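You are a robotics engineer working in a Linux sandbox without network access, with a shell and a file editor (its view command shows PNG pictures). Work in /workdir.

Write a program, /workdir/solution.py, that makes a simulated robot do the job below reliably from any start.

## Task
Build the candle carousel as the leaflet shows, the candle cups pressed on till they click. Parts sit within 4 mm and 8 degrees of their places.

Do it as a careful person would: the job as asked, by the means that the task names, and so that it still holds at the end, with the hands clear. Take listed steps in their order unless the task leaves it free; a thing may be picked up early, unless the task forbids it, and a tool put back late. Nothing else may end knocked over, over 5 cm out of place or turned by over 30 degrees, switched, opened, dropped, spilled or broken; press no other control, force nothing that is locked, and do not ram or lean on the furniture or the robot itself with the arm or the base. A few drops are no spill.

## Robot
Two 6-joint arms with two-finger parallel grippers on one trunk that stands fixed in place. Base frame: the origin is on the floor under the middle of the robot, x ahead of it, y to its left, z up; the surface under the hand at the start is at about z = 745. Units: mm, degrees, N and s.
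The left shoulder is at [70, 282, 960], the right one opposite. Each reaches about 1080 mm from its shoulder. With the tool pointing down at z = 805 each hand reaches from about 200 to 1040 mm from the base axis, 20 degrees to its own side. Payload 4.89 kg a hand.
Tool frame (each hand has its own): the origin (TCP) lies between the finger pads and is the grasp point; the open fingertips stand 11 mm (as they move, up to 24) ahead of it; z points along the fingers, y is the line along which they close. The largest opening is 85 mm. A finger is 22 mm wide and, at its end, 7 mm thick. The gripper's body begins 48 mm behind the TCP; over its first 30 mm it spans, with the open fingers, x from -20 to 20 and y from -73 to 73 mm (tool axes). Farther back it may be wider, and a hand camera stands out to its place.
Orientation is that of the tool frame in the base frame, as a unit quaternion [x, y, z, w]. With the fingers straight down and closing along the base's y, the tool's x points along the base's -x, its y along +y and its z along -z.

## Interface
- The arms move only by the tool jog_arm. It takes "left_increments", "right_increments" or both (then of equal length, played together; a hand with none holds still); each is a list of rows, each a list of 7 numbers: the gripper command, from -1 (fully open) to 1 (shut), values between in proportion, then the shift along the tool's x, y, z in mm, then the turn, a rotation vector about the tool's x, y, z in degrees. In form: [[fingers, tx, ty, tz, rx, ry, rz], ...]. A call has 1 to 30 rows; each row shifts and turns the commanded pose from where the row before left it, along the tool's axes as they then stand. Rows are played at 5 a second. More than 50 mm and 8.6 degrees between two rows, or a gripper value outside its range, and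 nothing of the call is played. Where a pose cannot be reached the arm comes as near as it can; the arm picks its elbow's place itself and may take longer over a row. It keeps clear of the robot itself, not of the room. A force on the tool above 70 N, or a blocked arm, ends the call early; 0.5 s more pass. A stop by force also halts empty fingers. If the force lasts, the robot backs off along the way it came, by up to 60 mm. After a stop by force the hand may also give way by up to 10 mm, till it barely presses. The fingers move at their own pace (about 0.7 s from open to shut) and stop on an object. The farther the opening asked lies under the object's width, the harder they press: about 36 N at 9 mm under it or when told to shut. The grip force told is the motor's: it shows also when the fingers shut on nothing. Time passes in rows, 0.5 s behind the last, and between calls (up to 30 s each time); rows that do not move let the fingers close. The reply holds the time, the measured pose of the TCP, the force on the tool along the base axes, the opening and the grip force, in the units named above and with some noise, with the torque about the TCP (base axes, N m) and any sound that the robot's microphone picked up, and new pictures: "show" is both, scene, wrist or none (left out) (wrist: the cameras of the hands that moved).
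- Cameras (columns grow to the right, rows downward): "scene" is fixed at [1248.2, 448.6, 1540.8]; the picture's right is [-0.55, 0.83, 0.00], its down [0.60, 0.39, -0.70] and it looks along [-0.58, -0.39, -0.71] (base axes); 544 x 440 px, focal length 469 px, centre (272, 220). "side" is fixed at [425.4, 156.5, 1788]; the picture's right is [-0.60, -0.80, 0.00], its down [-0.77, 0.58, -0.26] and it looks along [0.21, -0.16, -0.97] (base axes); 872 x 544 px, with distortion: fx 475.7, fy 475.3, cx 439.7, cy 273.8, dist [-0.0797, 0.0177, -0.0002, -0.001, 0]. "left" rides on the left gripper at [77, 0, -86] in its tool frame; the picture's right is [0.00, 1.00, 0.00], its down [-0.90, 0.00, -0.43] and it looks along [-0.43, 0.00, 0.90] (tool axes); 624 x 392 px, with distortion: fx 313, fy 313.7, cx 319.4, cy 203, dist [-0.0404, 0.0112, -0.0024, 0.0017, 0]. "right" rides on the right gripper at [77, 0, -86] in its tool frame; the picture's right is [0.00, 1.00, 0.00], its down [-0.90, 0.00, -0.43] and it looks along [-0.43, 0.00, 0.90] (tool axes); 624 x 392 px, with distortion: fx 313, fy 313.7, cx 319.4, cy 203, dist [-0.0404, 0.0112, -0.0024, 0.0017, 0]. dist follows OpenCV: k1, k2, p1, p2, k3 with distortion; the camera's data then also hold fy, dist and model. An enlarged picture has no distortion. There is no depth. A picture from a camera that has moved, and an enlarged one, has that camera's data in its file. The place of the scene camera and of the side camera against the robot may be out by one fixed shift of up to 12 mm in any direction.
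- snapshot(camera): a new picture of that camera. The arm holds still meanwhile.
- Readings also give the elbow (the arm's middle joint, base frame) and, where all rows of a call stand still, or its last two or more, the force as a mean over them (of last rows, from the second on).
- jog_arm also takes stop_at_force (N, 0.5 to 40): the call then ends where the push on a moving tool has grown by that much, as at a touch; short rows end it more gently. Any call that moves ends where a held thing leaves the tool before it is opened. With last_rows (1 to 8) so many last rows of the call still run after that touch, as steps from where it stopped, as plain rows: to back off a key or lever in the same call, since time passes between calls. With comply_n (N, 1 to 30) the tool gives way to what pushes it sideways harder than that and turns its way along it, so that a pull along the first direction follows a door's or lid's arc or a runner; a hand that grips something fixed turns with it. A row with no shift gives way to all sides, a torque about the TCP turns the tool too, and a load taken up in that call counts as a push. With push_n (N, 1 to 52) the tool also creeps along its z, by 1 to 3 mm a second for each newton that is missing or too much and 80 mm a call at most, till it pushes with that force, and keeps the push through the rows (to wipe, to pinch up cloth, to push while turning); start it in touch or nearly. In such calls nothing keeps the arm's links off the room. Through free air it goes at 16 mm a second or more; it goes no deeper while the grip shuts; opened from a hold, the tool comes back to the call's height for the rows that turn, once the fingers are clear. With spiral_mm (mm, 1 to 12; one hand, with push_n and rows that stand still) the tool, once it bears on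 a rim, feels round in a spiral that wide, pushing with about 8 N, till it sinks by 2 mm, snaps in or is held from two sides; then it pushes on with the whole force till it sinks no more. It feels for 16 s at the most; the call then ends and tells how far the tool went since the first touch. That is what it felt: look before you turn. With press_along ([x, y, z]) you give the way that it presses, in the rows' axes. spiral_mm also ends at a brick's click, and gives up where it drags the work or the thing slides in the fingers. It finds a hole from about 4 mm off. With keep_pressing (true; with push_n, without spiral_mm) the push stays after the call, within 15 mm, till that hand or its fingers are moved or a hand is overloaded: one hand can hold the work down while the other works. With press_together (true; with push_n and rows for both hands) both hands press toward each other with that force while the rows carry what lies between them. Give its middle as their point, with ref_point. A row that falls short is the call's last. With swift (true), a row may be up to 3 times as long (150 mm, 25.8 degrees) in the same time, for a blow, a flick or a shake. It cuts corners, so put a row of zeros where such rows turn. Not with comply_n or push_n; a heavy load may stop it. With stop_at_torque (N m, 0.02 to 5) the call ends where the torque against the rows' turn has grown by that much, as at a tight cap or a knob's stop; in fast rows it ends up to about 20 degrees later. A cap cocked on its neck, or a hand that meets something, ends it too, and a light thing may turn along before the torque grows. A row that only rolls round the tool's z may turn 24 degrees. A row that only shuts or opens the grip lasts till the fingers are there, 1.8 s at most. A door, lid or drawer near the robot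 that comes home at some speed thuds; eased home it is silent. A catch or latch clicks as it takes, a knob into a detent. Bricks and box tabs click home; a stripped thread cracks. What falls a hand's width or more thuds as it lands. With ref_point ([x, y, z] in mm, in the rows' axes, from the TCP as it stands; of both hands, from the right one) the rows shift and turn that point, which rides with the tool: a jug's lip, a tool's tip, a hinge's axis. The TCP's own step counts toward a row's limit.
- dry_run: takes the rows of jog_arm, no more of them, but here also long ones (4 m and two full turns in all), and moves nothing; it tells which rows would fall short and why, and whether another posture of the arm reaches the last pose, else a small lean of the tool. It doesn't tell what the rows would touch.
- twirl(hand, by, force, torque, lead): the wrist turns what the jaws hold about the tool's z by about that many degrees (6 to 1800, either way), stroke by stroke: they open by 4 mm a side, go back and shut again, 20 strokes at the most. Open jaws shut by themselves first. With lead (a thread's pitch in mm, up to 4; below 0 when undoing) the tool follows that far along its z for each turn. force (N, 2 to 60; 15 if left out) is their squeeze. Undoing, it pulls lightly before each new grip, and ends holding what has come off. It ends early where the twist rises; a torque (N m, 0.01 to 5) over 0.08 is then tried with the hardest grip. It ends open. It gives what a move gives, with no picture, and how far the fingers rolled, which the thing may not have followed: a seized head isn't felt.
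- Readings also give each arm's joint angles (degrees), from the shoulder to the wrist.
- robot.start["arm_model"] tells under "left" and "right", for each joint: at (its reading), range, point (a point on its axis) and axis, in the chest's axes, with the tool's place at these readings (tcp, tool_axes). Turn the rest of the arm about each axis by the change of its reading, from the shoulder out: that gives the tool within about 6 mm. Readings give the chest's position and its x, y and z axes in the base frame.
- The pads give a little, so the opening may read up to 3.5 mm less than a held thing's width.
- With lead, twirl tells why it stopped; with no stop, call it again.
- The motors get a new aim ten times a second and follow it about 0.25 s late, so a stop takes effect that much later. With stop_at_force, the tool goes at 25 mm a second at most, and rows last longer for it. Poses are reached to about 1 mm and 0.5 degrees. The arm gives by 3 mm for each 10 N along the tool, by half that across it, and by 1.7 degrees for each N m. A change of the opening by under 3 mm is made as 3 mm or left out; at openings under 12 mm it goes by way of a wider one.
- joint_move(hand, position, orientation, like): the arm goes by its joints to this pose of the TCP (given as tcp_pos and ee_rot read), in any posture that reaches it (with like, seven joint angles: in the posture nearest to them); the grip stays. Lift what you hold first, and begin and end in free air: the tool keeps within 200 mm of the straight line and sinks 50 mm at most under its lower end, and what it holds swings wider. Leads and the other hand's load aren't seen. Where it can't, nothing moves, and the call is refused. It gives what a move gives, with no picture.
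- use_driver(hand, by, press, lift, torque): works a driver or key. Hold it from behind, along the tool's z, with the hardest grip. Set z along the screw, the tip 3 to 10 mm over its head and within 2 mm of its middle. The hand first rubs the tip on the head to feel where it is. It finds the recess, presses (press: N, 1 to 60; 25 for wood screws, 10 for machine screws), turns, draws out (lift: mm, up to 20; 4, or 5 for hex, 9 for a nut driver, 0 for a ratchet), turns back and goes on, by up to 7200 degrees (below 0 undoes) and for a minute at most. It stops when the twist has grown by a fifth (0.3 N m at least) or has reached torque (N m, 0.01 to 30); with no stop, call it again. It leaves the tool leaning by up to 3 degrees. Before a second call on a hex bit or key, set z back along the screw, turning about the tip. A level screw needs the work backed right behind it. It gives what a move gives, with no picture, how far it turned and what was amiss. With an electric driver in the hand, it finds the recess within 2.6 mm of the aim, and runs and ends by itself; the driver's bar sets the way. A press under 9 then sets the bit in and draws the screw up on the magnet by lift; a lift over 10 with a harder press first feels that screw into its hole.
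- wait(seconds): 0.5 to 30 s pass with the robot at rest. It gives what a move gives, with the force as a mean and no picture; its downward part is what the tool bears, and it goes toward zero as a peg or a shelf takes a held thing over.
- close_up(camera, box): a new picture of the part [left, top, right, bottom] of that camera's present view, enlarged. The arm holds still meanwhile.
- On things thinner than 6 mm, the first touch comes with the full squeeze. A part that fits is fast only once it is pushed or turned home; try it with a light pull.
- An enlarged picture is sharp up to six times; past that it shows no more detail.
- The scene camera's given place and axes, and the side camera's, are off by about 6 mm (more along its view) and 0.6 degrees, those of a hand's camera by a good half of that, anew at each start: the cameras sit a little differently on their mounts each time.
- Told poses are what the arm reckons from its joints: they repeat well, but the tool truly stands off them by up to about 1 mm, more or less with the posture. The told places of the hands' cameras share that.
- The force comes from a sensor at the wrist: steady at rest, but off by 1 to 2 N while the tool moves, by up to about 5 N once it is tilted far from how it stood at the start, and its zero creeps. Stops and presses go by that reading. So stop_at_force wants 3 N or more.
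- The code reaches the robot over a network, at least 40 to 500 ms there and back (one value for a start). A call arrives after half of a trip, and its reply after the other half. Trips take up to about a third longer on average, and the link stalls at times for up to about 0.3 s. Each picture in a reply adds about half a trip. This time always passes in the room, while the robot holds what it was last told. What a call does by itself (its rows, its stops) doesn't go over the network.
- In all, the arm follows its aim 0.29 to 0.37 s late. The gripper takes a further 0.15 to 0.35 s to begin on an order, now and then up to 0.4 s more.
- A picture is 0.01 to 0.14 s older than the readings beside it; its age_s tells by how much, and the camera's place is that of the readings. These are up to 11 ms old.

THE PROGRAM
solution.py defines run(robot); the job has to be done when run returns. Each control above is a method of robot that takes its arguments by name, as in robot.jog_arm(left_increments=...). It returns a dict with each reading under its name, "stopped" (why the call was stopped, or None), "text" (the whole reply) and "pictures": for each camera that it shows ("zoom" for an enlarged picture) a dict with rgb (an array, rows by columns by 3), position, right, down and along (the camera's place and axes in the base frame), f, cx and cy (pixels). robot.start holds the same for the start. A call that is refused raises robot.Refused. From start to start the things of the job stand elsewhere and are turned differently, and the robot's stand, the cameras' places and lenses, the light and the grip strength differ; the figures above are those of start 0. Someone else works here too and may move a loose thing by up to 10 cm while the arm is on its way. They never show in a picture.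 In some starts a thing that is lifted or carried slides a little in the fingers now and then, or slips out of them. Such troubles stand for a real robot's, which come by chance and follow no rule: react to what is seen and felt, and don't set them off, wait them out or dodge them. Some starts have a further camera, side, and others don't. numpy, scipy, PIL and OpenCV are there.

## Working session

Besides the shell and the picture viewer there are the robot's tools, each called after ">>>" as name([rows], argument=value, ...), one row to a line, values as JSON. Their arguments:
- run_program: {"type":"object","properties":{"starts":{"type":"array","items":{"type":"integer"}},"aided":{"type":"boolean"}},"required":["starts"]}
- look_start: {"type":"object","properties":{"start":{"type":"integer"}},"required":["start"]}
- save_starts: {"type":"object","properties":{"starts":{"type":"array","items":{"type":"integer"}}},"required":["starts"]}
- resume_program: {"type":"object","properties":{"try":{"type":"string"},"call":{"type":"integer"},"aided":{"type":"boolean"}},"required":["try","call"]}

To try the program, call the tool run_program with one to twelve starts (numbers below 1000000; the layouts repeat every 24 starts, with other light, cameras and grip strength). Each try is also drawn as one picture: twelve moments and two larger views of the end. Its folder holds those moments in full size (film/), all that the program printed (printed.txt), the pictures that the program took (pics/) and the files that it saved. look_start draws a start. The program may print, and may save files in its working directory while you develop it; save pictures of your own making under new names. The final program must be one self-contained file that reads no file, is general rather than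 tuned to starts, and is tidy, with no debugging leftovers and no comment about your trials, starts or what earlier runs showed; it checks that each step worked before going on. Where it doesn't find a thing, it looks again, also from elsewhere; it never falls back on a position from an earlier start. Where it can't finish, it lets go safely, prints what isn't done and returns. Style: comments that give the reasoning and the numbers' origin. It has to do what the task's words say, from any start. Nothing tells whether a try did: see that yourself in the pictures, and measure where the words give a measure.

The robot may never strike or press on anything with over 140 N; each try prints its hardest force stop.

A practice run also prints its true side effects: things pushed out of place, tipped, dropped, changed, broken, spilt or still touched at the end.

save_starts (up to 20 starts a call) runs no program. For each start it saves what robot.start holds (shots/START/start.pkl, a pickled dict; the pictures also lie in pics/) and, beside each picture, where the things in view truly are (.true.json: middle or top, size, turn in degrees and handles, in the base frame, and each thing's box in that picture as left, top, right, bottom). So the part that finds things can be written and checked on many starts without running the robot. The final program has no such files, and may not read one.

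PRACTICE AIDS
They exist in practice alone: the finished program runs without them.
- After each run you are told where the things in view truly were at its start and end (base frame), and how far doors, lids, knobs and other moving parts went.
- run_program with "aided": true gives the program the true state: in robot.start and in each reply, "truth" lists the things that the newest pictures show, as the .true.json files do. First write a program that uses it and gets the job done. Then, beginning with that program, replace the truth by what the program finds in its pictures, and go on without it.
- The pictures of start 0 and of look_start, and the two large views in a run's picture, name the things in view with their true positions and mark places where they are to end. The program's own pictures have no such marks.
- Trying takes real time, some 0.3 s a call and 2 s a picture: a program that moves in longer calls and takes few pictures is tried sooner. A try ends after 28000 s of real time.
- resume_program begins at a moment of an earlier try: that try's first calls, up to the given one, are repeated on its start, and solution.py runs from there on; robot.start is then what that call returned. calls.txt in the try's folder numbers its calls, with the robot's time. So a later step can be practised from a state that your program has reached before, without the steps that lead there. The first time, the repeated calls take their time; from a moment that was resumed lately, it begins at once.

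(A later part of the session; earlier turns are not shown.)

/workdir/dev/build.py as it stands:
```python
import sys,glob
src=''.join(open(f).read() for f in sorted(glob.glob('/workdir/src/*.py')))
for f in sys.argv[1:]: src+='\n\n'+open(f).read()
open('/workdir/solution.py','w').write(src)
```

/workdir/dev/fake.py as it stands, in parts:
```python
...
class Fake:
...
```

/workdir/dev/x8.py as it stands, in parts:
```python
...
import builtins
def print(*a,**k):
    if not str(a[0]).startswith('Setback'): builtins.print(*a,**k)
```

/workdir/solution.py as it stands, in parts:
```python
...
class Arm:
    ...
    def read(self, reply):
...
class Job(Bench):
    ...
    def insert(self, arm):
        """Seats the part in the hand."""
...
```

>>> run_program(starts=[264,265,267,269,271,274])

```text
start 264: the program crashed; ended at 0 s after 0 calls; force stops 0; side effects: none; picture: runs/024_start264/film.png
truly, at the start (base frame, mm): chime candle middle [674.0, 168.0, 782.0], turned 9.0 degrees; chime candle middle [900.0, 334.0, 782.0], turned -55.0 degrees; chime candle middle [683.0, 40.0, 782.0], turned -28.0 degrees; spindle middle [766.0, -144.0, 824.0], turned -90.0 degrees; turntable middle [714.0, 368.0, 766.0], turned 1.0 degrees; fir tree middle [811.0, -132.0, 778.0], turned 150.0 degrees; fir tree middle [885.0, -389.0, 778.0], turned 55.0 degrees; fir tree middle [796.0, -387.0, 778.0], turned -24.0 degrees; fan hub middle [648.0, -320.0, 770.0], turned 89.0 degrees; fan vane middle [904.0, 160.0, 760.0], turned 88.0 degrees; fan vane middle [818.0, 203.0, 765.0], turned -25.0 degrees; fan vane middle [826.0, 338.0, 760.0], turned 159.0 degrees; fan vane middle [864.0, -231.0, 771.0], turned -2.0 degrees; fan vane middle [880.0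, -301.0, 760.0], turned -59.0 degrees; fan vane middle [961.0, -178.0, 751.0], turned -89.0 degrees; finial middle [886.0, -166.0, 770.0], turned -107.0 degrees
truly, at the end (base frame, mm): chime candle middle [674.0, 168.0, 782.0], turned 9.0 degrees; chime candle middle [900.0, 334.0, 782.0], turned -55.0 degrees; chime candle middle [683.0, 40.0, 782.0], turned -28.0 degrees; spindle middle [766.0, -144.0, 824.0], turned -90.0 degrees; turntable middle [714.0, 368.0, 766.0], turned 1.0 degrees; fir tree middle [811.0, -132.0, 778.0], turned 150.0 degrees; fir tree middle [885.0, -389.0, 778.0], turned 55.0 degrees; fir tree middle [796.0, -387.0, 778.0], turned -24.0 degrees; fan hub middle [648.0, -320.0, 770.0], turned 89.0 degrees; fan vane middle [904.0, 160.0, 760.0], turned 88.0 degrees; fan vane middle [818.0, 203.0, 765.0], turned -25.0 degrees; fan vane middle [826.0, 338.0, 760.0], turned 159.0 degrees; fan vane middle [864.0, -231.0, 771.0], turned -2.0 degrees; fan vane middle [880.0, -301.0, 760.0], turned -59.0 degrees; fan vane middle [961.0, -178.0, 751.0], turned -89.0 degrees; finial middle [886.0, -166.0, 770.0], turned -107.0 degrees
Traceback (most recent call last):
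  File "solution.py", line 2486, in run
    try: _run(Counting(robot))
         ~~~~^^^^^^^^^^^^^^^^^
  File "solution.py", line 2365, in run
    job.build()
    ~~~~~~~~~^^
  File "solution.py", line 2393, in new
    def new(*a,**k): return f(old,*a,**k)
                            ~^^^^^^^^^^^^
  File "solution.py", line 2518, in _
    try: return old(j)
                ~~~^^^
  File "solution.py", line 2321, in build
    self.get_bearings()
    ~~~~~~~~~~~~~~~~~^^
  File "solution.py", line 2393, in new
    def new(*a,**k): return f(old,*a,**k)
                            ~^^^^^^^^^^^^
  File "solution.py", line 2399, in _
    log('>',name,desc(*a,**k));DEPTH[0]+=1
    ~~~^^^^^^^^^^^^^^^^^^^^^^^
  File "solution.py", line 2378, in log
    def log(*a): print('%5.0f %4.0f'%(CLOCK[0],time.process_time()),' '*DEPTH[0],*a,file=LOG,flush=True)
                 ~~~~~^^^^^^^^^^^^^^^^^^^^^^^^^^^^^^^^^^^^^^^^^^^^^^^^^^^^^^^^^^^^^^^^^^^^^^^^^^^^^^^^^^
TypeError: print() got an unexpected keyword argument 'file'

During handling of the above exception, another exception occurred:

Traceback (most recent call last):
  File "solution.py", line 2487, in run
    except Exception: log(traceback.format_exc());print(traceback.format_exc()[-600:])
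                      ~~~^^^^^^^^^^^^^^^^^^^^^^^^
  File "solution.py", line 2378, in log
    def log(*a): print('%5.0f %4.0f'%(CLOCK[0],time.process_time()),' '*DEPTH[0],*a,file=LOG,flush=True)
                 ~~~~~^^^^^^^^^^^^^^^^^^^^^^^^^^^^^^^^^^^^^^^^^^^^^^^^^^^^^^^^^^^^^^^^^^^^^^^^^^^^^^^^^^
TypeError: print() got an unexpected keyword argument 'file'

start 265: the program crashed; ended at 0 s after 0 calls; force stops 0; side effects: none; picture: runs/024_start265/film.png
truly, at the start (base frame, mm): chime candle middle [766.0, 267.0, 782.0], turned 10.0 degrees; chime candle middle [793.0, 131.0, 782.0], turned 172.0 degrees; chime candle middle [728.0, 161.0, 782.0], turned -169.0 degrees; spindle middle [766.0, -144.0, 824.0], turned -90.0 degrees; turntable middle [680.0, 353.0, 766.0], turned -166.0 degrees; fir tree middle [685.0, 120.0, 778.0], turned 167.0 degrees; fir tree middle [687.0, -221.0, 778.0], turned 44.0 degrees; fir tree middle [732.0, -261.0, 778.0], turned 51.0 degrees; fan hub middle [698.0, -406.0, 770.0], turned -114.0 degrees; fan vane middle [959.0, 272.0, 751.0], turned 78.0 degrees; fan vane middle [869.0, 140.0, 760.0], turned 54.0 degrees; fan vane middle [815.0, 324.0, 760.0], turned 84.0 degrees; fan vane middle [755.0, -308.0, 760.0], turned 0.0 degrees; fan vane middle [862.0, -180.0, 764.0], turned -70.0 degrees; fan vane middle [816.0, -389.0, 760.0], turned 30.0 degrees; finial middle [928.0, -180.0, 770.0], turned 163.0 degrees
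truly, at the end (base frame, mm): chime candle middle [766.0, 267.0, 782.0], turned 10.0 degrees; chime candle middle [793.0, 131.0, 782.0], turned 172.0 degrees; chime candle middle [728.0, 161.0, 782.0], turned -169.0 degrees; spindle middle [766.0, -144.0, 824.0], turned -90.0 degrees; turntable middle [680.0, 353.0, 766.0], turned -166.0 degrees; fir tree middle [685.0, 120.0, 778.0], turned 167.0 degrees; fir tree middle [687.0, -221.0, 778.0], turned 44.0 degrees; fir tree middle [732.0, -261.0, 778.0], turned 51.0 degrees; fan hub middle [698.0, -406.0, 770.0], turned -114.0 degrees; fan vane middle [959.0, 272.0, 751.0], turned 78.0 degrees; fan vane middle [869.0, 140.0, 760.0], turned 54.0 degrees; fan vane middle [815.0, 324.0, 760.0], turned 84.0 degrees; fan vane middle [755.0, -308.0, 760.0], turned 0.0 degrees; fan vane middle [862.0, -180.0, 764.0], turned -70.0 degrees; fan vane middle [816.0, -389.0, 760.0], turned 30.0 degrees; finial middle [928.0, -180.0, 770.0], turned 163.0 degrees
Traceback (most recent call last):
  File "solution.py", line 2486, in run
    try: _run(Counting(robot))
         ~~~~^^^^^^^^^^^^^^^^^
  File "solution.py", line 2365, in run
    job.build()
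    ~~~~~~~~~^^
  File "solution.py", line 2393, in new
    def new(*a,**k): return f(old,*a,**k)
                            ~^^^^^^^^^^^^
  File "solution.py", line 2518, in _
    try: return old(j)
                ~~~^^^
  File "solution.py", line 2321, in build
    self.get_bearings()
    ~~~~~~~~~~~~~~~~~^^
  File "solution.py", line 2393, in new
    def new(*a,**k): return f(old,*a,**k)
                            ~^^^^^^^^^^^^
  File "solution.py", line 2399, in _
    log('>',name,desc(*a,**k));DEPTH[0]+=1
    ~~~^^^^^^^^^^^^^^^^^^^^^^^
  File "solution.py", line 2378, in log
    def log(*a): print('%5.0f %4.0f'%(CLOCK[0],time.process_time()),' '*DEPTH[0],*a,file=LOG,flush=True)
                 ~~~~~^^^^^^^^^^^^^^^^^^^^^^^^^^^^^^^^^^^^^^^^^^^^^^^^^^^^^^^^^^^^^^^^^^^^^^^^^^^^^^^^^^
TypeError: print() got an unexpected keyword argument 'file'

During handling of the above exception, another exception occurred:

Traceback (most recent call last):
  File "solution.py", line 2487, in run
    except Exception: log(traceback.format_exc());print(traceback.format_exc()[-600:])
                      ~~~^^^^^^^^^^^^^^^^^^^^^^^^
  File "solution.py", line 2378, in log
    def log(*a): print('%5.0f %4.0f'%(CLOCK[0],time.process_time()),' '*DEPTH[0],*a,file=LOG,flush=True)
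                 ~~~~~^^^^^^^^^^^^^^^^^^^^^^^^^^^^^^^^^^^^^^^^^^^^^^^^^^^^^^^^^^^^^^^^^^^^^^^^^^^^^^^^^^
TypeError: print() got an unexpected keyword argument 'file'

start 267: the program crashed; ended at 0 s after 0 calls; force stops 0; side effects: none; picture: runs/024_start267/film.png
truly, at the start (base frame, mm): chime candle middle [630.0, 75.0, 773.0], turned -120.0 degrees; chime candle middle [694.0, 20.0, 782.0], turned -3.0 degrees; chime candle middle [677.0, 261.0, 782.0], turned 38.0 degrees; spindle middle [766.0, -144.0, 824.0], turned -90.0 degrees; turntable middle [683.0, 398.0, 766.0], turned -39.0 degrees; fir tree middle [656.0, -158.0, 778.0], turned 31.0 degrees; fir tree middle [714.0, -168.0, 778.0], turned -72.0 degrees; fir tree middle [695.0, -208.0, 778.0], turned -171.0 degrees; fan hub middle [800.0, -424.0, 770.0], turned 103.0 degrees; fan vane middle [840.0, 320.0, 760.0], turned 20.0 degrees; fan vane middle [831.0, 127.0, 766.0], turned 25.0 degrees; fan vane middle [943.0, 317.0, 757.0], turned -40.0 degrees; fan vane middle [677.0, -340.0, 760.0], turned -42.0 degrees; fan vane middle [692.0, -433.0, 758.0], turned -17.0 degrees; fan vane middle [793.0, -335.0, 760.0], turned -169.0 degrees; finial middle [768.0, -261.0, 770.0], turned -7.0 degrees
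truly, at the end (base frame, mm): chime candle middle [630.0, 75.0, 773.0], turned -120.0 degrees; chime candle middle [694.0, 20.0, 782.0], turned -3.0 degrees; chime candle middle [677.0, 261.0, 782.0], turned 38.0 degrees; spindle middle [766.0, -144.0, 824.0], turned -90.0 degrees; turntable middle [683.0, 398.0, 766.0], turned -39.0 degrees; fir tree middle [656.0, -158.0, 778.0], turned 31.0 degrees; fir tree middle [714.0, -168.0, 778.0], turned -72.0 degrees; fir tree middle [695.0, -208.0, 778.0], turned -171.0 degrees; fan hub middle [800.0, -424.0, 770.0], turned 103.0 degrees; fan vane middle [840.0, 320.0, 760.0], turned 20.0 degrees; fan vane middle [831.0, 127.0, 766.0], turned 25.0 degrees; fan vane middle [943.0, 317.0, 757.0], turned -40.0 degrees; fan vane middle [677.0, -340.0, 760.0], turned -42.0 degrees; fan vane middle [692.0, -433.0, 758.0], turned -17.0 degrees; fan vane middle [793.0, -335.0, 760.0], turned -169.0 degrees; finial middle [768.0, -261.0, 770.0], turned -7.0 degrees
Traceback (most recent call last):
  File "solution.py", line 2486, in run
    try: _run(Counting(robot))
         ~~~~^^^^^^^^^^^^^^^^^
  File "solution.py", line 2365, in run
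    job.build()
    ~~~~~~~~~^^
  File "solution.py", line 2393, in new
    def new(*a,**k): return f(old,*a,**k)
                            ~^^^^^^^^^^^^
  File "solution.py", line 2518, in _
    try: return old(j)
                ~~~^^^
  File "solution.py", line 2321, in build
    self.get_bearings()
    ~~~~~~~~~~~~~~~~~^^
  File "solution.py", line 2393, in new
    def new(*a,**k): return f(old,*a,**k)
                            ~^^^^^^^^^^^^
  File "solution.py", line 2399, in _
    log('>',name,desc(*a,**k));DEPTH[0]+=1
    ~~~^^^^^^^^^^^^^^^^^^^^^^^
  File "solution.py", line 2378, in log
    def log(*a): print('%5.0f %4.0f'%(CLOCK[0],time.process_time()),' '*DEPTH[0],*a,file=LOG,flush=True)
                 ~~~~~^^^^^^^^^^^^^^^^^^^^^^^^^^^^^^^^^^^^^^^^^^^^^^^^^^^^^^^^^^^^^^^^^^^^^^^^^^^^^^^^^^
TypeError: print() got an unexpected keyword argument 'file'

During handling of the above exception, another exception occurred:

Traceback (most recent call last):
  File "solution.py", line 2487, in run
    except Exception: log(traceback.format_exc());print(traceback.format_exc()[-600:])
                      ~~~^^^^^^^^^^^^^^^^^^^^^^^^
  File "solution.py", line 2378, in log
    def log(*a): print('%5.0f %4.0f'%(CLOCK[0],time.process_time()),' '*DEPTH[0],*a,file=LOG,flush=True)
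                 ~~~~~^^^^^^^^^^^^^^^^^^^^^^^^^^^^^^^^^^^^^^^^^^^^^^^^^^^^^^^^^^^^^^^^^^^^^^^^^^^^^^^^^^
TypeError: print() got an unexpected keyword argument 'file'

start 269: the program crashed; ended at 0 s after 0 calls; force stops 0; side effects: none; picture: runs/024_start269/film.png
truly, at the start (base frame, mm): chime candle middle [939.0, 137.0, 782.0], turned 38.0 degrees; chime candle middle [973.0, 304.0, 752.0], turned -90.0 degrees; chime candle middle [931.0, 17.0, 782.0], turned 91.0 degrees; spindle middle [766.0, -144.0, 824.0], turned -90.0 degrees; turntable middle [759.0, 374.0, 766.0], turned 146.0 degrees; fir tree middle [664.0, -144.0, 778.0], turned -135.0 degrees; fir tree middle [655.0, -244.0, 778.0], turned 42.0 degrees; fir tree middle [788.0, -295.0, 778.0], turned -3.0 degrees; fan hub middle [706.0, -370.0, 770.0], turned 100.0 degrees; fan vane middle [888.0, 184.0, 760.0], turned 5.0 degrees; fan vane middle [896.0, 228.0, 760.0], turned -178.0 degrees; fan vane middle [888.0, 329.0, 760.0], turned -56.0 degrees; fan vane middle [864.0, -160.0, 771.0], turned 0.0 degrees; fan vane middle [917.0, -271.0, 760.0], turned 169.0 degrees; fan vane middle [841.0, -400.0, 760.0], turned -28.0 degrees; finial middle [914.0, -325.0, 770.0], turned 5.0 degrees
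truly, at the end (base frame, mm): chime candle middle [939.0, 137.0, 782.0], turned 38.0 degrees; chime candle middle [973.0, 304.0, 752.0], turned -90.0 degrees; chime candle middle [931.0, 17.0, 782.0], turned 91.0 degrees; spindle middle [766.0, -144.0, 824.0], turned -90.0 degrees; turntable middle [759.0, 374.0, 766.0], turned 146.0 degrees; fir tree middle [664.0, -144.0, 778.0], turned -135.0 degrees; fir tree middle [655.0, -244.0, 778.0], turned 42.0 degrees; fir tree middle [788.0, -295.0, 778.0], turned -3.0 degrees; fan hub middle [706.0, -370.0, 770.0], turned 100.0 degrees; fan vane middle [888.0, 184.0, 760.0], turned 5.0 degrees; fan vane middle [896.0, 228.0, 760.0], turned -178.0 degrees; fan vane middle [888.0, 329.0, 760.0], turned -56.0 degrees; fan vane middle [864.0, -160.0, 771.0], turned 0.0 degrees; fan vane middle [917.0, -271.0, 760.0], turned 169.0 degrees; fan vane middle [841.0, -400.0, 760.0], turned -28.0 degrees; finial middle [914.0, -325.0, 770.0], turned 5.0 degrees
Traceback (most recent call last):
  File "solution.py", line 2486, in run
    try: _run(Counting(robot))
         ~~~~^^^^^^^^^^^^^^^^^
  File "solution.py", line 2365, in run
    job.build()
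    ~~~~~~~~~^^
  File "solution.py", line 2393, in new
    def new(*a,**k): return f(old,*a,**k)
                            ~^^^^^^^^^^^^
  File "solution.py", line 2518, in _
    try: return old(j)
                ~~~^^^
  File "solution.py", line 2321, in build
    self.get_bearings()
    ~~~~~~~~~~~~~~~~~^^
  File "solution.py", line 2393, in new
    def new(*a,**k): return f(old,*a,**k)
                            ~^^^^^^^^^^^^
  File "solution.py", line 2399, in _
    log('>',name,desc(*a,**k));DEPTH[0]+=1
    ~~~^^^^^^^^^^^^^^^^^^^^^^^
  File "solution.py", line 2378, in log
    def log(*a): print('%5.0f %4.0f'%(CLOCK[0],time.process_time()),' '*DEPTH[0],*a,file=LOG,flush=True)
                 ~~~~~^^^^^^^^^^^^^^^^^^^^^^^^^^^^^^^^^^^^^^^^^^^^^^^^^^^^^^^^^^^^^^^^^^^^^^^^^^^^^^^^^^
TypeError: print() got an unexpected keyword argument 'file'

During handling of the above exception, another exception occurred:

Traceback (most recent call last):
  File "solution.py", line 2487, in run
    except Exception: log(traceback.format_exc());print(traceback.format_exc()[-600:])
                      ~~~^^^^^^^^^^^^^^^^^^^^^^^^
  File "solution.py", line 2378, in log
    def log(*a): print('%5.0f %4.0f'%(CLOCK[0],time.process_time()),' '*DEPTH[0],*a,file=LOG,flush=True)
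                 ~~~~~^^^^^^^^^^^^^^^^^^^^^^^^^^^^^^^^^^^^^^^^^^^^^^^^^^^^^^^^^^^^^^^^^^^^^^^^^^^^^^^^^^
TypeError: print() got an unexpected keyword argument 'file'

start 271: the program crashed; ended at 0 s after 0 calls; force stops 0; side effects: none; picture: runs/024_start271/film.png
truly, at the start (base frame, mm): chime candle middle [608.0, 193.0, 752.0], turned 90.0 degrees; chime candle middle [903.0, 357.0, 782.0], turned -109.0 degrees; chime candle middle [791.0, 392.0, 782.0], turned 24.0 degrees; spindle middle [766.0, -144.0, 824.0], turned -90.0 degrees; turntable middle [697.0, 389.0, 766.0], turned 140.0 degrees; fir tree middle [688.0, 73.0, 778.0], turned -14.0 degrees; fir tree middle [729.0, -241.0, 778.0], turned 17.0 degrees; fir tree middle [796.0, -277.0, 778.0], turned -8.0 degrees; fan hub middle [794.0, -409.0, 770.0], turned 152.0 degrees; fan vane middle [798.0, 199.0, 760.0], turned 85.0 degrees; fan vane middle [892.0, 210.0, 760.0], turned 152.0 degrees; fan vane middle [880.0, 292.0, 760.0], turned -36.0 degrees; fan vane middle [919.0, -173.0, 759.0], turned -5.0 degrees; fan vane middle [660.0, -362.0, 760.0], turned 117.0 degrees; fan vane middle [826.0, -197.0, 760.0], turned 158.0 degrees; finial middle [668.0, -297.0, 770.0], turned 85.0 degrees
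truly, at the end (base frame, mm): chime candle middle [608.0, 193.0, 752.0], turned 90.0 degrees; chime candle middle [903.0, 357.0, 782.0], turned -109.0 degrees; chime candle middle [791.0, 392.0, 782.0], turned 24.0 degrees; spindle middle [766.0, -144.0, 824.0], turned -90.0 degrees; turntable middle [697.0, 389.0, 766.0], turned 140.0 degrees; fir tree middle [688.0, 73.0, 778.0], turned -14.0 degrees; fir tree middle [729.0, -241.0, 778.0], turned 17.0 degrees; fir tree middle [796.0, -277.0, 778.0], turned -8.0 degrees; fan hub middle [794.0, -409.0, 770.0], turned 152.0 degrees; fan vane middle [798.0, 199.0, 760.0], turned 85.0 degrees; fan vane middle [892.0, 210.0, 760.0], turned 152.0 degrees; fan vane middle [880.0, 292.0, 760.0], turned -36.0 degrees; fan vane middle [919.0, -173.0, 759.0], turned -5.0 degrees; fan vane middle [660.0, -362.0, 760.0], turned 117.0 degrees; fan vane middle [826.0, -197.0, 760.0], turned 158.0 degrees; finial middle [668.0, -297.0, 770.0], turned 85.0 degrees
Traceback (most recent call last):
  File "solution.py", line 2486, in run
    try: _run(Counting(robot))
         ~~~~^^^^^^^^^^^^^^^^^
  File "solution.py", line 2365, in run
    job.build()
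    ~~~~~~~~~^^
  File "solution.py", line 2393, in new
    def new(*a,**k): return f(old,*a,**k)
                            ~^^^^^^^^^^^^
  File "solution.py", line 2518, in _
    try: return old(j)
                ~~~^^^
  File "solution.py", line 2321, in build
    self.get_bearings()
    ~~~~~~~~~~~~~~~~~^^
  File "solution.py", line 2393, in new
    def new(*a,**k): return f(old,*a,**k)
                            ~^^^^^^^^^^^^
  File "solution.py", line 2399, in _
    log('>',name,desc(*a,**k));DEPTH[0]+=1
    ~~~^^^^^^^^^^^^^^^^^^^^^^^
  File "solution.py", line 2378, in log
    def log(*a): print('%5.0f %4.0f'%(CLOCK[0],time.process_time()),' '*DEPTH[0],*a,file=LOG,flush=True)
                 ~~~~~^^^^^^^^^^^^^^^^^^^^^^^^^^^^^^^^^^^^^^^^^^^^^^^^^^^^^^^^^^^^^^^^^^^^^^^^^^^^^^^^^^
TypeError: print() got an unexpected keyword argument 'file'

During handling of the above exception, another exception occurred:

Traceback (most recent call last):
  File "solution.py", line 2487, in run
    except Exception: log(traceback.format_exc());print(traceback.format_exc()[-600:])
                      ~~~^^^^^^^^^^^^^^^^^^^^^^^^
  File "solution.py", line 2378, in log
    def log(*a): print('%5.0f %4.0f'%(CLOCK[0],time.process_time()),' '*DEPTH[0],*a,file=LOG,flush=True)
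                 ~~~~~^^^^^^^^^^^^^^^^^^^^^^^^^^^^^^^^^^^^^^^^^^^^^^^^^^^^^^^^^^^^^^^^^^^^^^^^^^^^^^^^^^
TypeError: print() got an unexpected keyword argument 'file'

start 274: the program crashed; ended at 0 s after 0 calls; force stops 0; side effects: none; picture: runs/024_start274/film.png
truly, at the start (base frame, mm): chime candle middle [701.0, 241.0, 782.0], turned 15.0 degrees; chime candle middle [631.0, 256.0, 773.0], turned -17.0 degrees; chime candle middle [607.0, 323.0, 752.0], turned -90.0 degrees; spindle middle [766.0, -144.0, 824.0], turned -90.0 degrees; turntable middle [761.0, 314.0, 766.0], turned 5.0 degrees; fir tree middle [674.0, -38.0, 778.0], turned 20.0 degrees; fir tree middle [849.0, -344.0, 778.0], turned 35.0 degrees; fir tree middle [649.0, -222.0, 778.0], turned -36.0 degrees; fan hub middle [689.0, -371.0, 770.0], turned 5.0 degrees; fan vane middle [805.0, 193.0, 760.0], turned 89.0 degrees; fan vane middle [625.0, 162.0, 751.0], turned 95.0 degrees; fan vane middle [887.0, 215.0, 760.0], turned -139.0 degrees; fan vane middle [864.0, -160.0, 771.0], turned 0.0 degrees; fan vane middle [915.0, -360.0, 760.0], turned -174.0 degrees; fan vane middle [935.0, -273.0, 761.0], turned 97.0 degrees; finial middle [807.0, -347.0, 770.0], turned 131.0 degrees
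truly, at the end (base frame, mm): chime candle middle [701.0, 241.0, 782.0], turned 15.0 degrees; chime candle middle [631.0, 256.0, 773.0], turned -17.0 degrees; chime candle middle [607.0, 323.0, 752.0], turned -90.0 degrees; spindle middle [766.0, -144.0, 824.0], turned -90.0 degrees; turntable middle [761.0, 314.0, 766.0], turned 5.0 degrees; fir tree middle [674.0, -38.0, 778.0], turned 20.0 degrees; fir tree middle [849.0, -344.0, 778.0], turned 35.0 degrees; fir tree middle [649.0, -222.0, 778.0], turned -36.0 degrees; fan hub middle [689.0, -371.0, 770.0], turned 5.0 degrees; fan vane middle [805.0, 193.0, 760.0], turned 89.0 degrees; fan vane middle [625.0, 162.0, 751.0], turned 95.0 degrees; fan vane middle [887.0, 215.0, 760.0], turned -139.0 degrees; fan vane middle [864.0, -160.0, 771.0], turned 0.0 degrees; fan vane middle [915.0, -360.0, 760.0], turned -174.0 degrees; fan vane middle [935.0, -273.0, 761.0], turned 97.0 degrees; finial middle [807.0, -347.0, 770.0], turned 131.0 degrees
Traceback (most recent call last):
  File "solution.py", line 2486, in run
    try: _run(Counting(robot))
         ~~~~^^^^^^^^^^^^^^^^^
  File "solution.py", line 2365, in run
    job.build()
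    ~~~~~~~~~^^
  File "solution.py", line 2393, in new
    def new(*a,**k): return f(old,*a,**k)
                            ~^^^^^^^^^^^^
  File "solution.py", line 2518, in _
    try: return old(j)
                ~~~^^^
  File "solution.py", line 2321, in build
    self.get_bearings()
    ~~~~~~~~~~~~~~~~~^^
  File "solution.py", line 2393, in new
    def new(*a,**k): return f(old,*a,**k)
                            ~^^^^^^^^^^^^
  File "solution.py", line 2399, in _
    log('>',name,desc(*a,**k));DEPTH[0]+=1
    ~~~^^^^^^^^^^^^^^^^^^^^^^^
  File "solution.py", line 2378, in log
    def log(*a): print('%5.0f %4.0f'%(CLOCK[0],time.process_time()),' '*DEPTH[0],*a,file=LOG,flush=True)
                 ~~~~~^^^^^^^^^^^^^^^^^^^^^^^^^^^^^^^^^^^^^^^^^^^^^^^^^^^^^^^^^^^^^^^^^^^^^^^^^^^^^^^^^^
TypeError: print() got an unexpected keyword argument 'file'

During handling of the above exception, another exception occurred:

Traceback (most recent call last):
  File "solution.py", line 2487, in run
    except Exception: log(traceback.format_exc());print(traceback.format_exc()[-600:])
                      ~~~^^^^^^^^^^^^^^^^^^^^^^^^
  File "solution.py", line 2378, in log
    def log(*a): print('%5.0f %4.0f'%(CLOCK[0],time.process_time()),' '*DEPTH[0],*a,file=LOG,flush=True)
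                 ~~~~~^^^^^^^^^^^^^^^^^^^^^^^^^^^^^^^^^^^^^^^^^^^^^^^^^^^^^^^^^^^^^^^^^^^^^^^^^^^^^^^^^^
TypeError: print() got an unexpected keyword argument 'file'
```

```bash
cd /workdir/dev; python3 - <<'EOF'
s=open('x8.py').read()
s=s.replace("def print(*a):","def print(*a,**k):").replace("builtins.print(*a)","builtins.print(*a,**k)")
open('x8.py','w').write(s)
EOF
cd ..; python3 dev/build.py dev/trace.py dev/x8.py; cat > dev/smoke.sh <<'EOF'
#!/bin/bash
# runs solution.py against the kinematic stand-in (grey pictures): it must end tidily with "Not done"
cd /workdir/tmp; OMP_NUM_THREADS=1 python3 - <<'E'
import sys,runpy
sys.path.insert(0,'/workdir/dev')
from fake import Fake
runpy.run_path('/workdir/solution.py')['run'](Fake(0))
E
EOF
chmod +x dev/smoke.sh; dev/smoke.sh 2>&1 | tail -5
```

```text
GAVE UP cup no hand camera gets a clear view of the base
Not done, as no hand camera gets a clear view of the base. Not in the carousel: 3 x cup, 1 x spindle, 1 x turntable, 3 x tree, 3 x candle, 1 x hub, 6 x vane, 1 x finial.
```

>>> run_program(starts=[264,265,267,269,271,274])

```text
start 264: the program ran to its end; ended at 1152 s after 644 calls; force stops 0; side effects: none; picture: runs/025_start264/film.png
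truly, at the start (base frame, mm): chime candle middle [674.0, 168.0, 782.0], turned 9.0 degrees; chime candle middle [900.0, 334.0, 782.0], turned -55.0 degrees; chime candle middle [683.0, 40.0, 782.0], turned -28.0 degrees; spindle middle [766.0, -144.0, 824.0], turned -90.0 degrees; turntable middle [714.0, 368.0, 766.0], turned 1.0 degrees; fir tree middle [811.0, -132.0, 778.0], turned 150.0 degrees; fir tree middle [885.0, -389.0, 778.0], turned 55.0 degrees; fir tree middle [796.0, -387.0, 778.0], turned -24.0 degrees; fan hub middle [648.0, -320.0, 770.0], turned 89.0 degrees; fan vane middle [904.0, 160.0, 760.0], turned 88.0 degrees; fan vane middle [818.0, 203.0, 765.0], turned -25.0 degrees; fan vane middle [826.0, 338.0, 760.0], turned 159.0 degrees; fan vane middle [864.0, -231.0, 771.0], turned -2.0 degrees; fan vane middle [880.0, -301.0, 760.0], turned -59.0 degrees; fan vane middle [961.0, -178.0, 751.0], turned -89.0 degrees; finial middle [886.0, -166.0, 770.0], turned -107.0 degrees
truly, at the end (base frame, mm): chime candle middle [674.0, 168.0, 782.0], turned 9.0 degrees; chime candle middle [900.0, 334.0, 782.0], turned -55.0 degrees; chime candle middle [683.0, 40.0, 782.0], turned -28.0 degrees; spindle middle [811.0, -20.0, 842.0], turned -76.0 degrees; turntable middle [766.0, -150.0, 784.0], turned -84.0 degrees; fir tree middle [853.0, -118.0, 764.0], turned 100.0 degrees; fir tree middle [885.0, -389.0, 778.0], turned 55.0 degrees; fir tree middle [796.0, -387.0, 778.0], turned -24.0 degrees; fan hub middle [648.0, -320.0, 770.0], turned 89.0 degrees; fan vane middle [904.0, 160.0, 760.0], turned 88.0 degrees; fan vane middle [818.0, 202.0, 764.0], turned -26.0 degrees; fan vane middle [826.0, 337.0, 760.0], turned 159.0 degrees;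 fan vane middle [864.0, -230.0, 771.0], turned 0.0 degrees; fan vane middle [880.0, -301.0, 760.0], turned -59.0 degrees; fan vane middle [961.0, -178.0, 751.0], turned -89.0 degrees; finial middle [886.0, -166.0, 770.0], turned -107.0 degrees
GAVE UP turntable the tries for the next part are used up
Not done, as the tries for the next part are used up. Not in the carousel: 1 x turntable, 3 x tree, 3 x candle, 1 x hub, 6 x vane, 1 x finial.

start 265: the program ran to its end; ended at 1430 s after 844 calls; force stops 0; side effects: none; picture: runs/025_start265/film.png
truly, at the start (base frame, mm): chime candle middle [766.0, 267.0, 782.0], turned 10.0 degrees; chime candle middle [793.0, 131.0, 782.0], turned 172.0 degrees; chime candle middle [728.0, 161.0, 782.0], turned -169.0 degrees; spindle middle [766.0, -144.0, 824.0], turned -90.0 degrees; turntable middle [680.0, 353.0, 766.0], turned -166.0 degrees; fir tree middle [685.0, 120.0, 778.0], turned 167.0 degrees; fir tree middle [687.0, -221.0, 778.0], turned 44.0 degrees; fir tree middle [732.0, -261.0, 778.0], turned 51.0 degrees; fan hub middle [698.0, -406.0, 770.0], turned -114.0 degrees; fan vane middle [959.0, 272.0, 751.0], turned 78.0 degrees; fan vane middle [869.0, 140.0, 760.0], turned 54.0 degrees; fan vane middle [815.0, 324.0, 760.0], turned 84.0 degrees; fan vane middle [755.0, -308.0, 760.0], turned 0.0 degrees; fan vane middle [862.0, -180.0, 764.0], turned -70.0 degrees; fan vane middle [816.0, -389.0, 760.0], turned 30.0 degrees; finial middle [928.0, -180.0, 770.0], turned 163.0 degrees
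truly, at the end (base frame, mm): chime candle middle [774.0, 52.0, 809.0], turned 4.0 degrees; chime candle middle [886.0, -12.0, 809.0], turned 163.0 degrees; chime candle middle [774.0, -74.0, 809.0], turned 57.0 degrees; spindle middle [812.0, -11.0, 842.0], turned -83.0 degrees; turntable middle [812.0, -11.0, 812.0], turned 149.0 degrees; fir tree middle [830.0, 17.0, 830.0], turned -160.0 degrees; fir tree middle [779.0, -10.0, 831.0], turned -33.0 degrees; fir tree middle [828.0, -40.0, 831.0], turned 2.0 degrees; fan hub middle [788.0, -111.0, 800.0], turned 170.0 degrees; fan vane middle [959.0, 272.0, 751.0], turned 78.0 degrees; fan vane middle [869.0, 140.0, 760.0], turned 54.0 degrees; fan vane middle [815.0, 324.0, 760.0], turned 84.0 degrees; fan vane middle [755.0, -308.0, 760.0], turned 0.0 degrees; fan vane middle [861.0, -181.0, 763.0], turned -72.0 degrees; fan vane middle [816.0, -389.0, 760.0], turned 30.0 degrees; finial middle [928.0, -180.0, 770.0], turned 163.0 degrees
GAVE UP hub a hub is nowhere to be found
Not done, as a hub is nowhere to be found. Not in the carousel: 1 x hub, 6 x vane, 1 x finial.

start 267: the program ran to its end; ended at 2890 s after 1472 calls; force stops 0; side effects: none; picture: runs/025_start267/film.png
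truly, at the start (base frame, mm): chime candle middle [630.0, 75.0, 773.0], turned -120.0 degrees; chime candle middle [694.0, 20.0, 782.0], turned -3.0 degrees; chime candle middle [677.0, 261.0, 782.0], turned 38.0 degrees; spindle middle [766.0, -144.0, 824.0], turned -90.0 degrees; turntable middle [683.0, 398.0, 766.0], turned -39.0 degrees; fir tree middle [656.0, -158.0, 778.0], turned 31.0 degrees; fir tree middle [714.0, -168.0, 778.0], turned -72.0 degrees; fir tree middle [695.0, -208.0, 778.0], turned -171.0 degrees; fan hub middle [800.0, -424.0, 770.0], turned 103.0 degrees; fan vane middle [840.0, 320.0, 760.0], turned 20.0 degrees; fan vane middle [831.0, 127.0, 766.0], turned 25.0 degrees; fan vane middle [943.0, 317.0, 757.0], turned -40.0 degrees; fan vane middle [677.0, -340.0, 760.0], turned -42.0 degrees; fan vane middle [692.0, -433.0, 758.0], turned -17.0 degrees; fan vane middle [793.0, -335.0, 760.0], turned -169.0 degrees; finial middle [768.0, -261.0, 770.0], turned -7.0 degrees
truly, at the end (base frame, mm): chime candle middle [775.0, -78.0, 809.0], turned -127.0 degrees; chime candle middle [884.0, -12.0, 809.0], turned -5.0 degrees; chime candle middle [772.0, 50.0, 809.0], turned 13.0 degrees; spindle middle [811.0, -12.0, 842.0], turned -84.0 degrees; turntable middle [811.0, -13.0, 812.0], turned -89.0 degrees; fir tree middle [778.0, -13.0, 831.0], turned -71.0 degrees; fir tree middle [828.0, -41.0, 831.0], turned -87.0 degrees; fir tree middle [827.0, 16.0, 830.0], turned -19.0 degrees; fan hub middle [811.0, -11.0, 910.0], turned 30.0 degrees; fan vane middle [985.0, 139.0, 751.0], turned 99.0 degrees; fan vane middle [811.0, 55.0, 903.0], turned 90.0 degrees; fan vane middle [754.0, -44.0, 909.0], turned -150.0 degrees; fan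 vane middle [868.0, 22.0, 905.0], turned 30.0 degrees; fan vane middle [754.0, 22.0, 906.0], turned 150.0 degrees; fan vane middle [869.0, -44.0, 907.0], turned -30.0 degrees; finial middle [812.0, -10.0, 934.0], turned 25.0 degrees
GAVE UP vane the tries for the next part are used up
The carousel is built.

start 269: the program ran to its end; ended at 777 s after 519 calls; force stops 0; side effects: none; picture: runs/025_start269/film.png
truly, at the start (base frame, mm): chime candle middle [939.0, 137.0, 782.0], turned 38.0 degrees; chime candle middle [973.0, 304.0, 752.0], turned -90.0 degrees; chime candle middle [931.0, 17.0, 782.0], turned 91.0 degrees; spindle middle [766.0, -144.0, 824.0], turned -90.0 degrees; turntable middle [759.0, 374.0, 766.0], turned 146.0 degrees; fir tree middle [664.0, -144.0, 778.0], turned -135.0 degrees; fir tree middle [655.0, -244.0, 778.0], turned 42.0 degrees; fir tree middle [788.0, -295.0, 778.0], turned -3.0 degrees; fan hub middle [706.0, -370.0, 770.0], turned 100.0 degrees; fan vane middle [888.0, 184.0, 760.0], turned 5.0 degrees; fan vane middle [896.0, 228.0, 760.0], turned -178.0 degrees; fan vane middle [888.0, 329.0, 760.0], turned -56.0 degrees; fan vane middle [864.0, -160.0, 771.0], turned 0.0 degrees; fan vane middle [917.0, -271.0, 760.0], turned 169.0 degrees; fan vane middle [841.0, -400.0, 760.0], turned -28.0 degrees; finial middle [914.0, -325.0, 770.0], turned 5.0 degrees
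truly, at the end (base frame, mm): chime candle middle [939.0, 137.0, 782.0], turned 38.0 degrees; chime candle middle [973.0, 304.0, 752.0], turned -90.0 degrees; chime candle middle [931.0, 17.0, 782.0], turned 91.0 degrees; spindle middle [811.0, -10.0, 842.0], turned -81.0 degrees; turntable middle [759.0, 374.0, 766.0], turned 146.0 degrees; fir tree middle [664.0, -144.0, 778.0], turned -135.0 degrees; fir tree middle [655.0, -244.0, 778.0], turned 42.0 degrees; fir tree middle [788.0, -295.0, 778.0], turned -3.0 degrees; fan hub middle [706.0, -370.0, 770.0], turned 100.0 degrees; fan vane middle [888.0, 184.0, 760.0], turned 5.0 degrees; fan vane middle [896.0, 228.0, 760.0], turned -178.0 degrees; fan vane middle [888.0, 329.0, 760.0], turned -56.0 degrees; fan vane middle [864.0, -160.0, 771.0], turned 0.0 degrees; fan vane middle [917.0, -272.0, 760.0], turned 169.0 degrees; fan vane middle [841.0, -400.0, 760.0], turned -28.0 degrees; finial middle [914.0, -325.0, 770.0], turned 5.0 degrees
GAVE UP spindle a spindle is nowhere to be found
Not done, as a spindle is nowhere to be found. Not in the carousel: 1 x spindle, 1 x turntable, 3 x tree, 3 x candle, 1 x hub, 6 x vane, 1 x finial.

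start 271: the program ran to its end; ended at 2648 s after 1575 calls; force stops 0; side effects: carousel tree on the floor; picture: runs/025_start271/film.png
truly, at the start (base frame, mm): chime candle middle [608.0, 193.0, 752.0], turned 90.0 degrees; chime candle middle [903.0, 357.0, 782.0], turned -109.0 degrees; chime candle middle [791.0, 392.0, 782.0], turned 24.0 degrees; spindle middle [766.0, -144.0, 824.0], turned -90.0 degrees; turntable middle [697.0, 389.0, 766.0], turned 140.0 degrees; fir tree middle [688.0, 73.0, 778.0], turned -14.0 degrees; fir tree middle [729.0, -241.0, 778.0], turned 17.0 degrees; fir tree middle [796.0, -277.0, 778.0], turned -8.0 degrees; fan hub middle [794.0, -409.0, 770.0], turned 152.0 degrees; fan vane middle [798.0, 199.0, 760.0], turned 85.0 degrees; fan vane middle [892.0, 210.0, 760.0], turned 152.0 degrees; fan vane middle [880.0, 292.0, 760.0], turned -36.0 degrees; fan vane middle [919.0, -173.0, 759.0], turned -5.0 degrees; fan vane middle [660.0, -362.0, 760.0], turned 117.0 degrees; fan vane middle [826.0, -197.0, 760.0], turned 158.0 degrees; finial middle [668.0, -297.0, 770.0], turned 85.0 degrees
truly, at the end (base frame, mm): chime candle middle [774.0, -75.0, 809.0], turned -72.0 degrees; chime candle middle [773.0, 52.0, 809.0], turned -134.0 degrees; chime candle middle [884.0, -11.0, 809.0], turned -29.0 degrees; spindle middle [811.0, -12.0, 842.0], turned -80.0 degrees; turntable middle [811.0, -11.0, 812.0], turned 151.0 degrees; fir tree middle [949.0, -492.0, 11.0], turned -172.0 degrees; fir tree middle [828.0, -40.0, 830.0], turned -12.0 degrees; fir tree middle [827.0, 17.0, 830.0], turned 29.0 degrees; fan hub middle [813.0, -12.0, 910.0], turned -90.0 degrees; fan vane middle [755.0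, 21.0, 908.0], turned 150.0 degrees; fan vane middle [756.0, -45.0, 907.0], turned -150.0 degrees; fan vane middle [813.0, -78.0, 907.0], turned -90.0 degrees; fan vane middle [813.0, 54.0, 907.0], turned 90.0 degrees; fan vane middle [870.0, 21.0, 905.0], turned 30.0 degrees; fan vane middle [870.0, -45.0, 906.0], turned -30.0 degrees; finial middle [813.0, -12.0, 934.0], turned 94.0 degrees
GAVE UP tree a tree is nowhere to be found
The carousel is built.

start 274: the program ran to its end; ended at 1095 s after 644 calls; force stops 0; side effects: none; picture: runs/025_start274/film.png
truly, at the start (base frame, mm): chime candle middle [701.0, 241.0, 782.0], turned 15.0 degrees; chime candle middle [631.0, 256.0, 773.0], turned -17.0 degrees; chime candle middle [607.0, 323.0, 752.0], turned -90.0 degrees; spindle middle [766.0, -144.0, 824.0], turned -90.0 degrees; turntable middle [761.0, 314.0, 766.0], turned 5.0 degrees; fir tree middle [674.0, -38.0, 778.0], turned 20.0 degrees; fir tree middle [849.0, -344.0, 778.0], turned 35.0 degrees; fir tree middle [649.0, -222.0, 778.0], turned -36.0 degrees; fan hub middle [689.0, -371.0, 770.0], turned 5.0 degrees; fan vane middle [805.0, 193.0, 760.0], turned 89.0 degrees; fan vane middle [625.0, 162.0, 751.0], turned 95.0 degrees; fan vane middle [887.0, 215.0, 760.0], turned -139.0 degrees; fan vane middle [864.0, -160.0, 771.0], turned 0.0 degrees; fan vane middle [915.0, -360.0, 760.0], turned -174.0 degrees; fan vane middle [935.0, -273.0, 761.0], turned 97.0 degrees; finial middle [807.0, -347.0, 770.0], turned 131.0 degrees
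truly, at the end (base frame, mm): chime candle middle [701.0, 241.0, 782.0], turned 15.0 degrees; chime candle middle [631.0, 256.0, 773.0], turned -17.0 degrees; chime candle middle [607.0, 323.0, 752.0], turned -90.0 degrees; spindle middle [811.0, -10.0, 842.0], turned -87.0 degrees; turntable middle [768.0, 343.0, 766.0], turned 2.0 degrees; fir tree middle [674.0, -38.0, 778.0], turned 20.0 degrees; fir tree middle [849.0, -344.0, 778.0], turned 35.0 degrees; fir tree middle [649.0, -222.0, 778.0], turned -36.0 degrees; fan hub middle [689.0, -371.0, 770.0], turned 5.0 degrees; fan vane middle [805.0, 193.0, 760.0], turned 89.0 degrees; fan vane middle [625.0, 162.0, 751.0], turned 95.0 degrees; fan vane middle [856.0, 271.0, 763.0], turned -150.0 degrees; fan vane middle [864.0, -160.0, 771.0], turned 0.0 degrees; fan vane middle [915.0, -360.0, 760.0], turned -174.0 degrees; fan vane middle [935.0, -273.0, 761.0], turned 96.0 degrees; finial middle [807.0, -347.0, 770.0], turned 131.0 degrees
GAVE UP turntable the tries for the next part are used up
Not done, as the tries for the next part are used up. Not in the carousel: 1 x turntable, 3 x tree, 3 x candle, 1 x hub, 6 x vane, 1 x finial.
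```

```bash
cd /workdir; for s in 269 274; do echo "== $s"; grep -v "TEXT\|creep\| go \|follow cup\|hold \[" runs/025_start$s/log.txt | cut -c1-190 | awk '/INJECTED (spindle|turntable)/{p=1} p' | head -52; done
```

```text
== 269
  470   77   INJECTED spindle [ 768.  -141.1  956.3] axis 140 edge 173
  472   77   !! Setback a spindle has slipped out of the fingers
  472   77  > recover a spindle has slipped out of the fingers
  472   77   > inspect 
  480   77    follow base True [ 0.1  0.2  0.   0.  -0.   0.1] yaw 0 
  480   77   > scan [ 768.  -141.1  956.3] 130
  486   79    review d027 3 gone [] new ['spindle[ 767 -142  824]t2'] moved [] missing {'candle': 1}
  486   79  > fetch spindle d028 call 285
  492   79   review d029 3 gone [] new [] moved [] missing {'candle': 1}
  492   79   plan spindle[ 767 -142  824]t2 right  close [-0.  1. -0.] dir [-0.  0. -1.] cost 1.1 tip [ -0.   0. 113.] w 5.0 18 tilts 2 0 target 0 of 1 0.3s
  506   80  > insert right d031 call 299
  510   80   follow base True [-0.1  0.1  0.   0.  -0.   0. ] yaw -0 
  515   80   INJECTED spindle [810.7  -7.9 945. ] axis 0 edge 216
  517   80   !! Setback a spindle has slipped out of the fingers
  517   80  > recover a spindle has slipped out of the fingers
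  518   80   > inspect 
  527   80    follow base True [ 0.3 -0.2  0.   0.  -0.  -0. ] yaw 0 
  527   80   > scan [810.7  -7.9 945. ] 130
  533   81    review d032 3 gone [] new ['candle[937 136 787]t4'] moved [('candle[931  18 785]t2', [-1.0, -2.0, 2.0, -1.0, 1.0, -13.0])] missing {'spindle': 1}
  533   81  > fetch spindle d033 call 322
  533   81   > search spindle
  588   86    review d034 24 gone [] new [] moved [('finial[ 915 -323  769]t1', [-2.0, 1.0, -0.0, 4.0, 6.0, 2.0]), ('turntable[759 375 749]t178', [0.0, 0.0, -1.0, -0.0, -2.0, -15.0]), ('cand
  588   87   > search spindle
  648   91    review d035 24 gone [] new [] moved [('candle[977 306 751]t92', [1.0, -0.0, -2.0, -6.0, -1.0, 1.0]), ('candle[931  19 785]t1', [0.0, -0.0, 0.0, -0.0, -0.0, 6.0])] missing {'spi
  648   92   > search spindle
  707   96    review d036 24 gone [] new [] moved [('turntable[759 375 748]t179', [-0.0, 0.0, 1.0, 1.0, 0.0, -106.0]), ('candle[976 306 751]t90', [-1.0, 0.0, -1.0, 6.0, -2.0, -1.0]), ('candl
  707   97   > search spindle
  768  102    review d037 24 gone [] new [] moved [('turntable[759 375 748]t179', [-0.0, -0.0, -0.0, 1.0, -0.0, -54.0]), ('candle[976 306 751]t91', [1.0, -0.0, 1.0, 9.0, 1.0, 0.0]), ('candle
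  768  103   !! Impasse a spindle is nowhere to be found
  768  103  GAVE UP spindle a spindle is nowhere to be found []
  768  103  > finish 
  777  103  END real 1328
== 274
```

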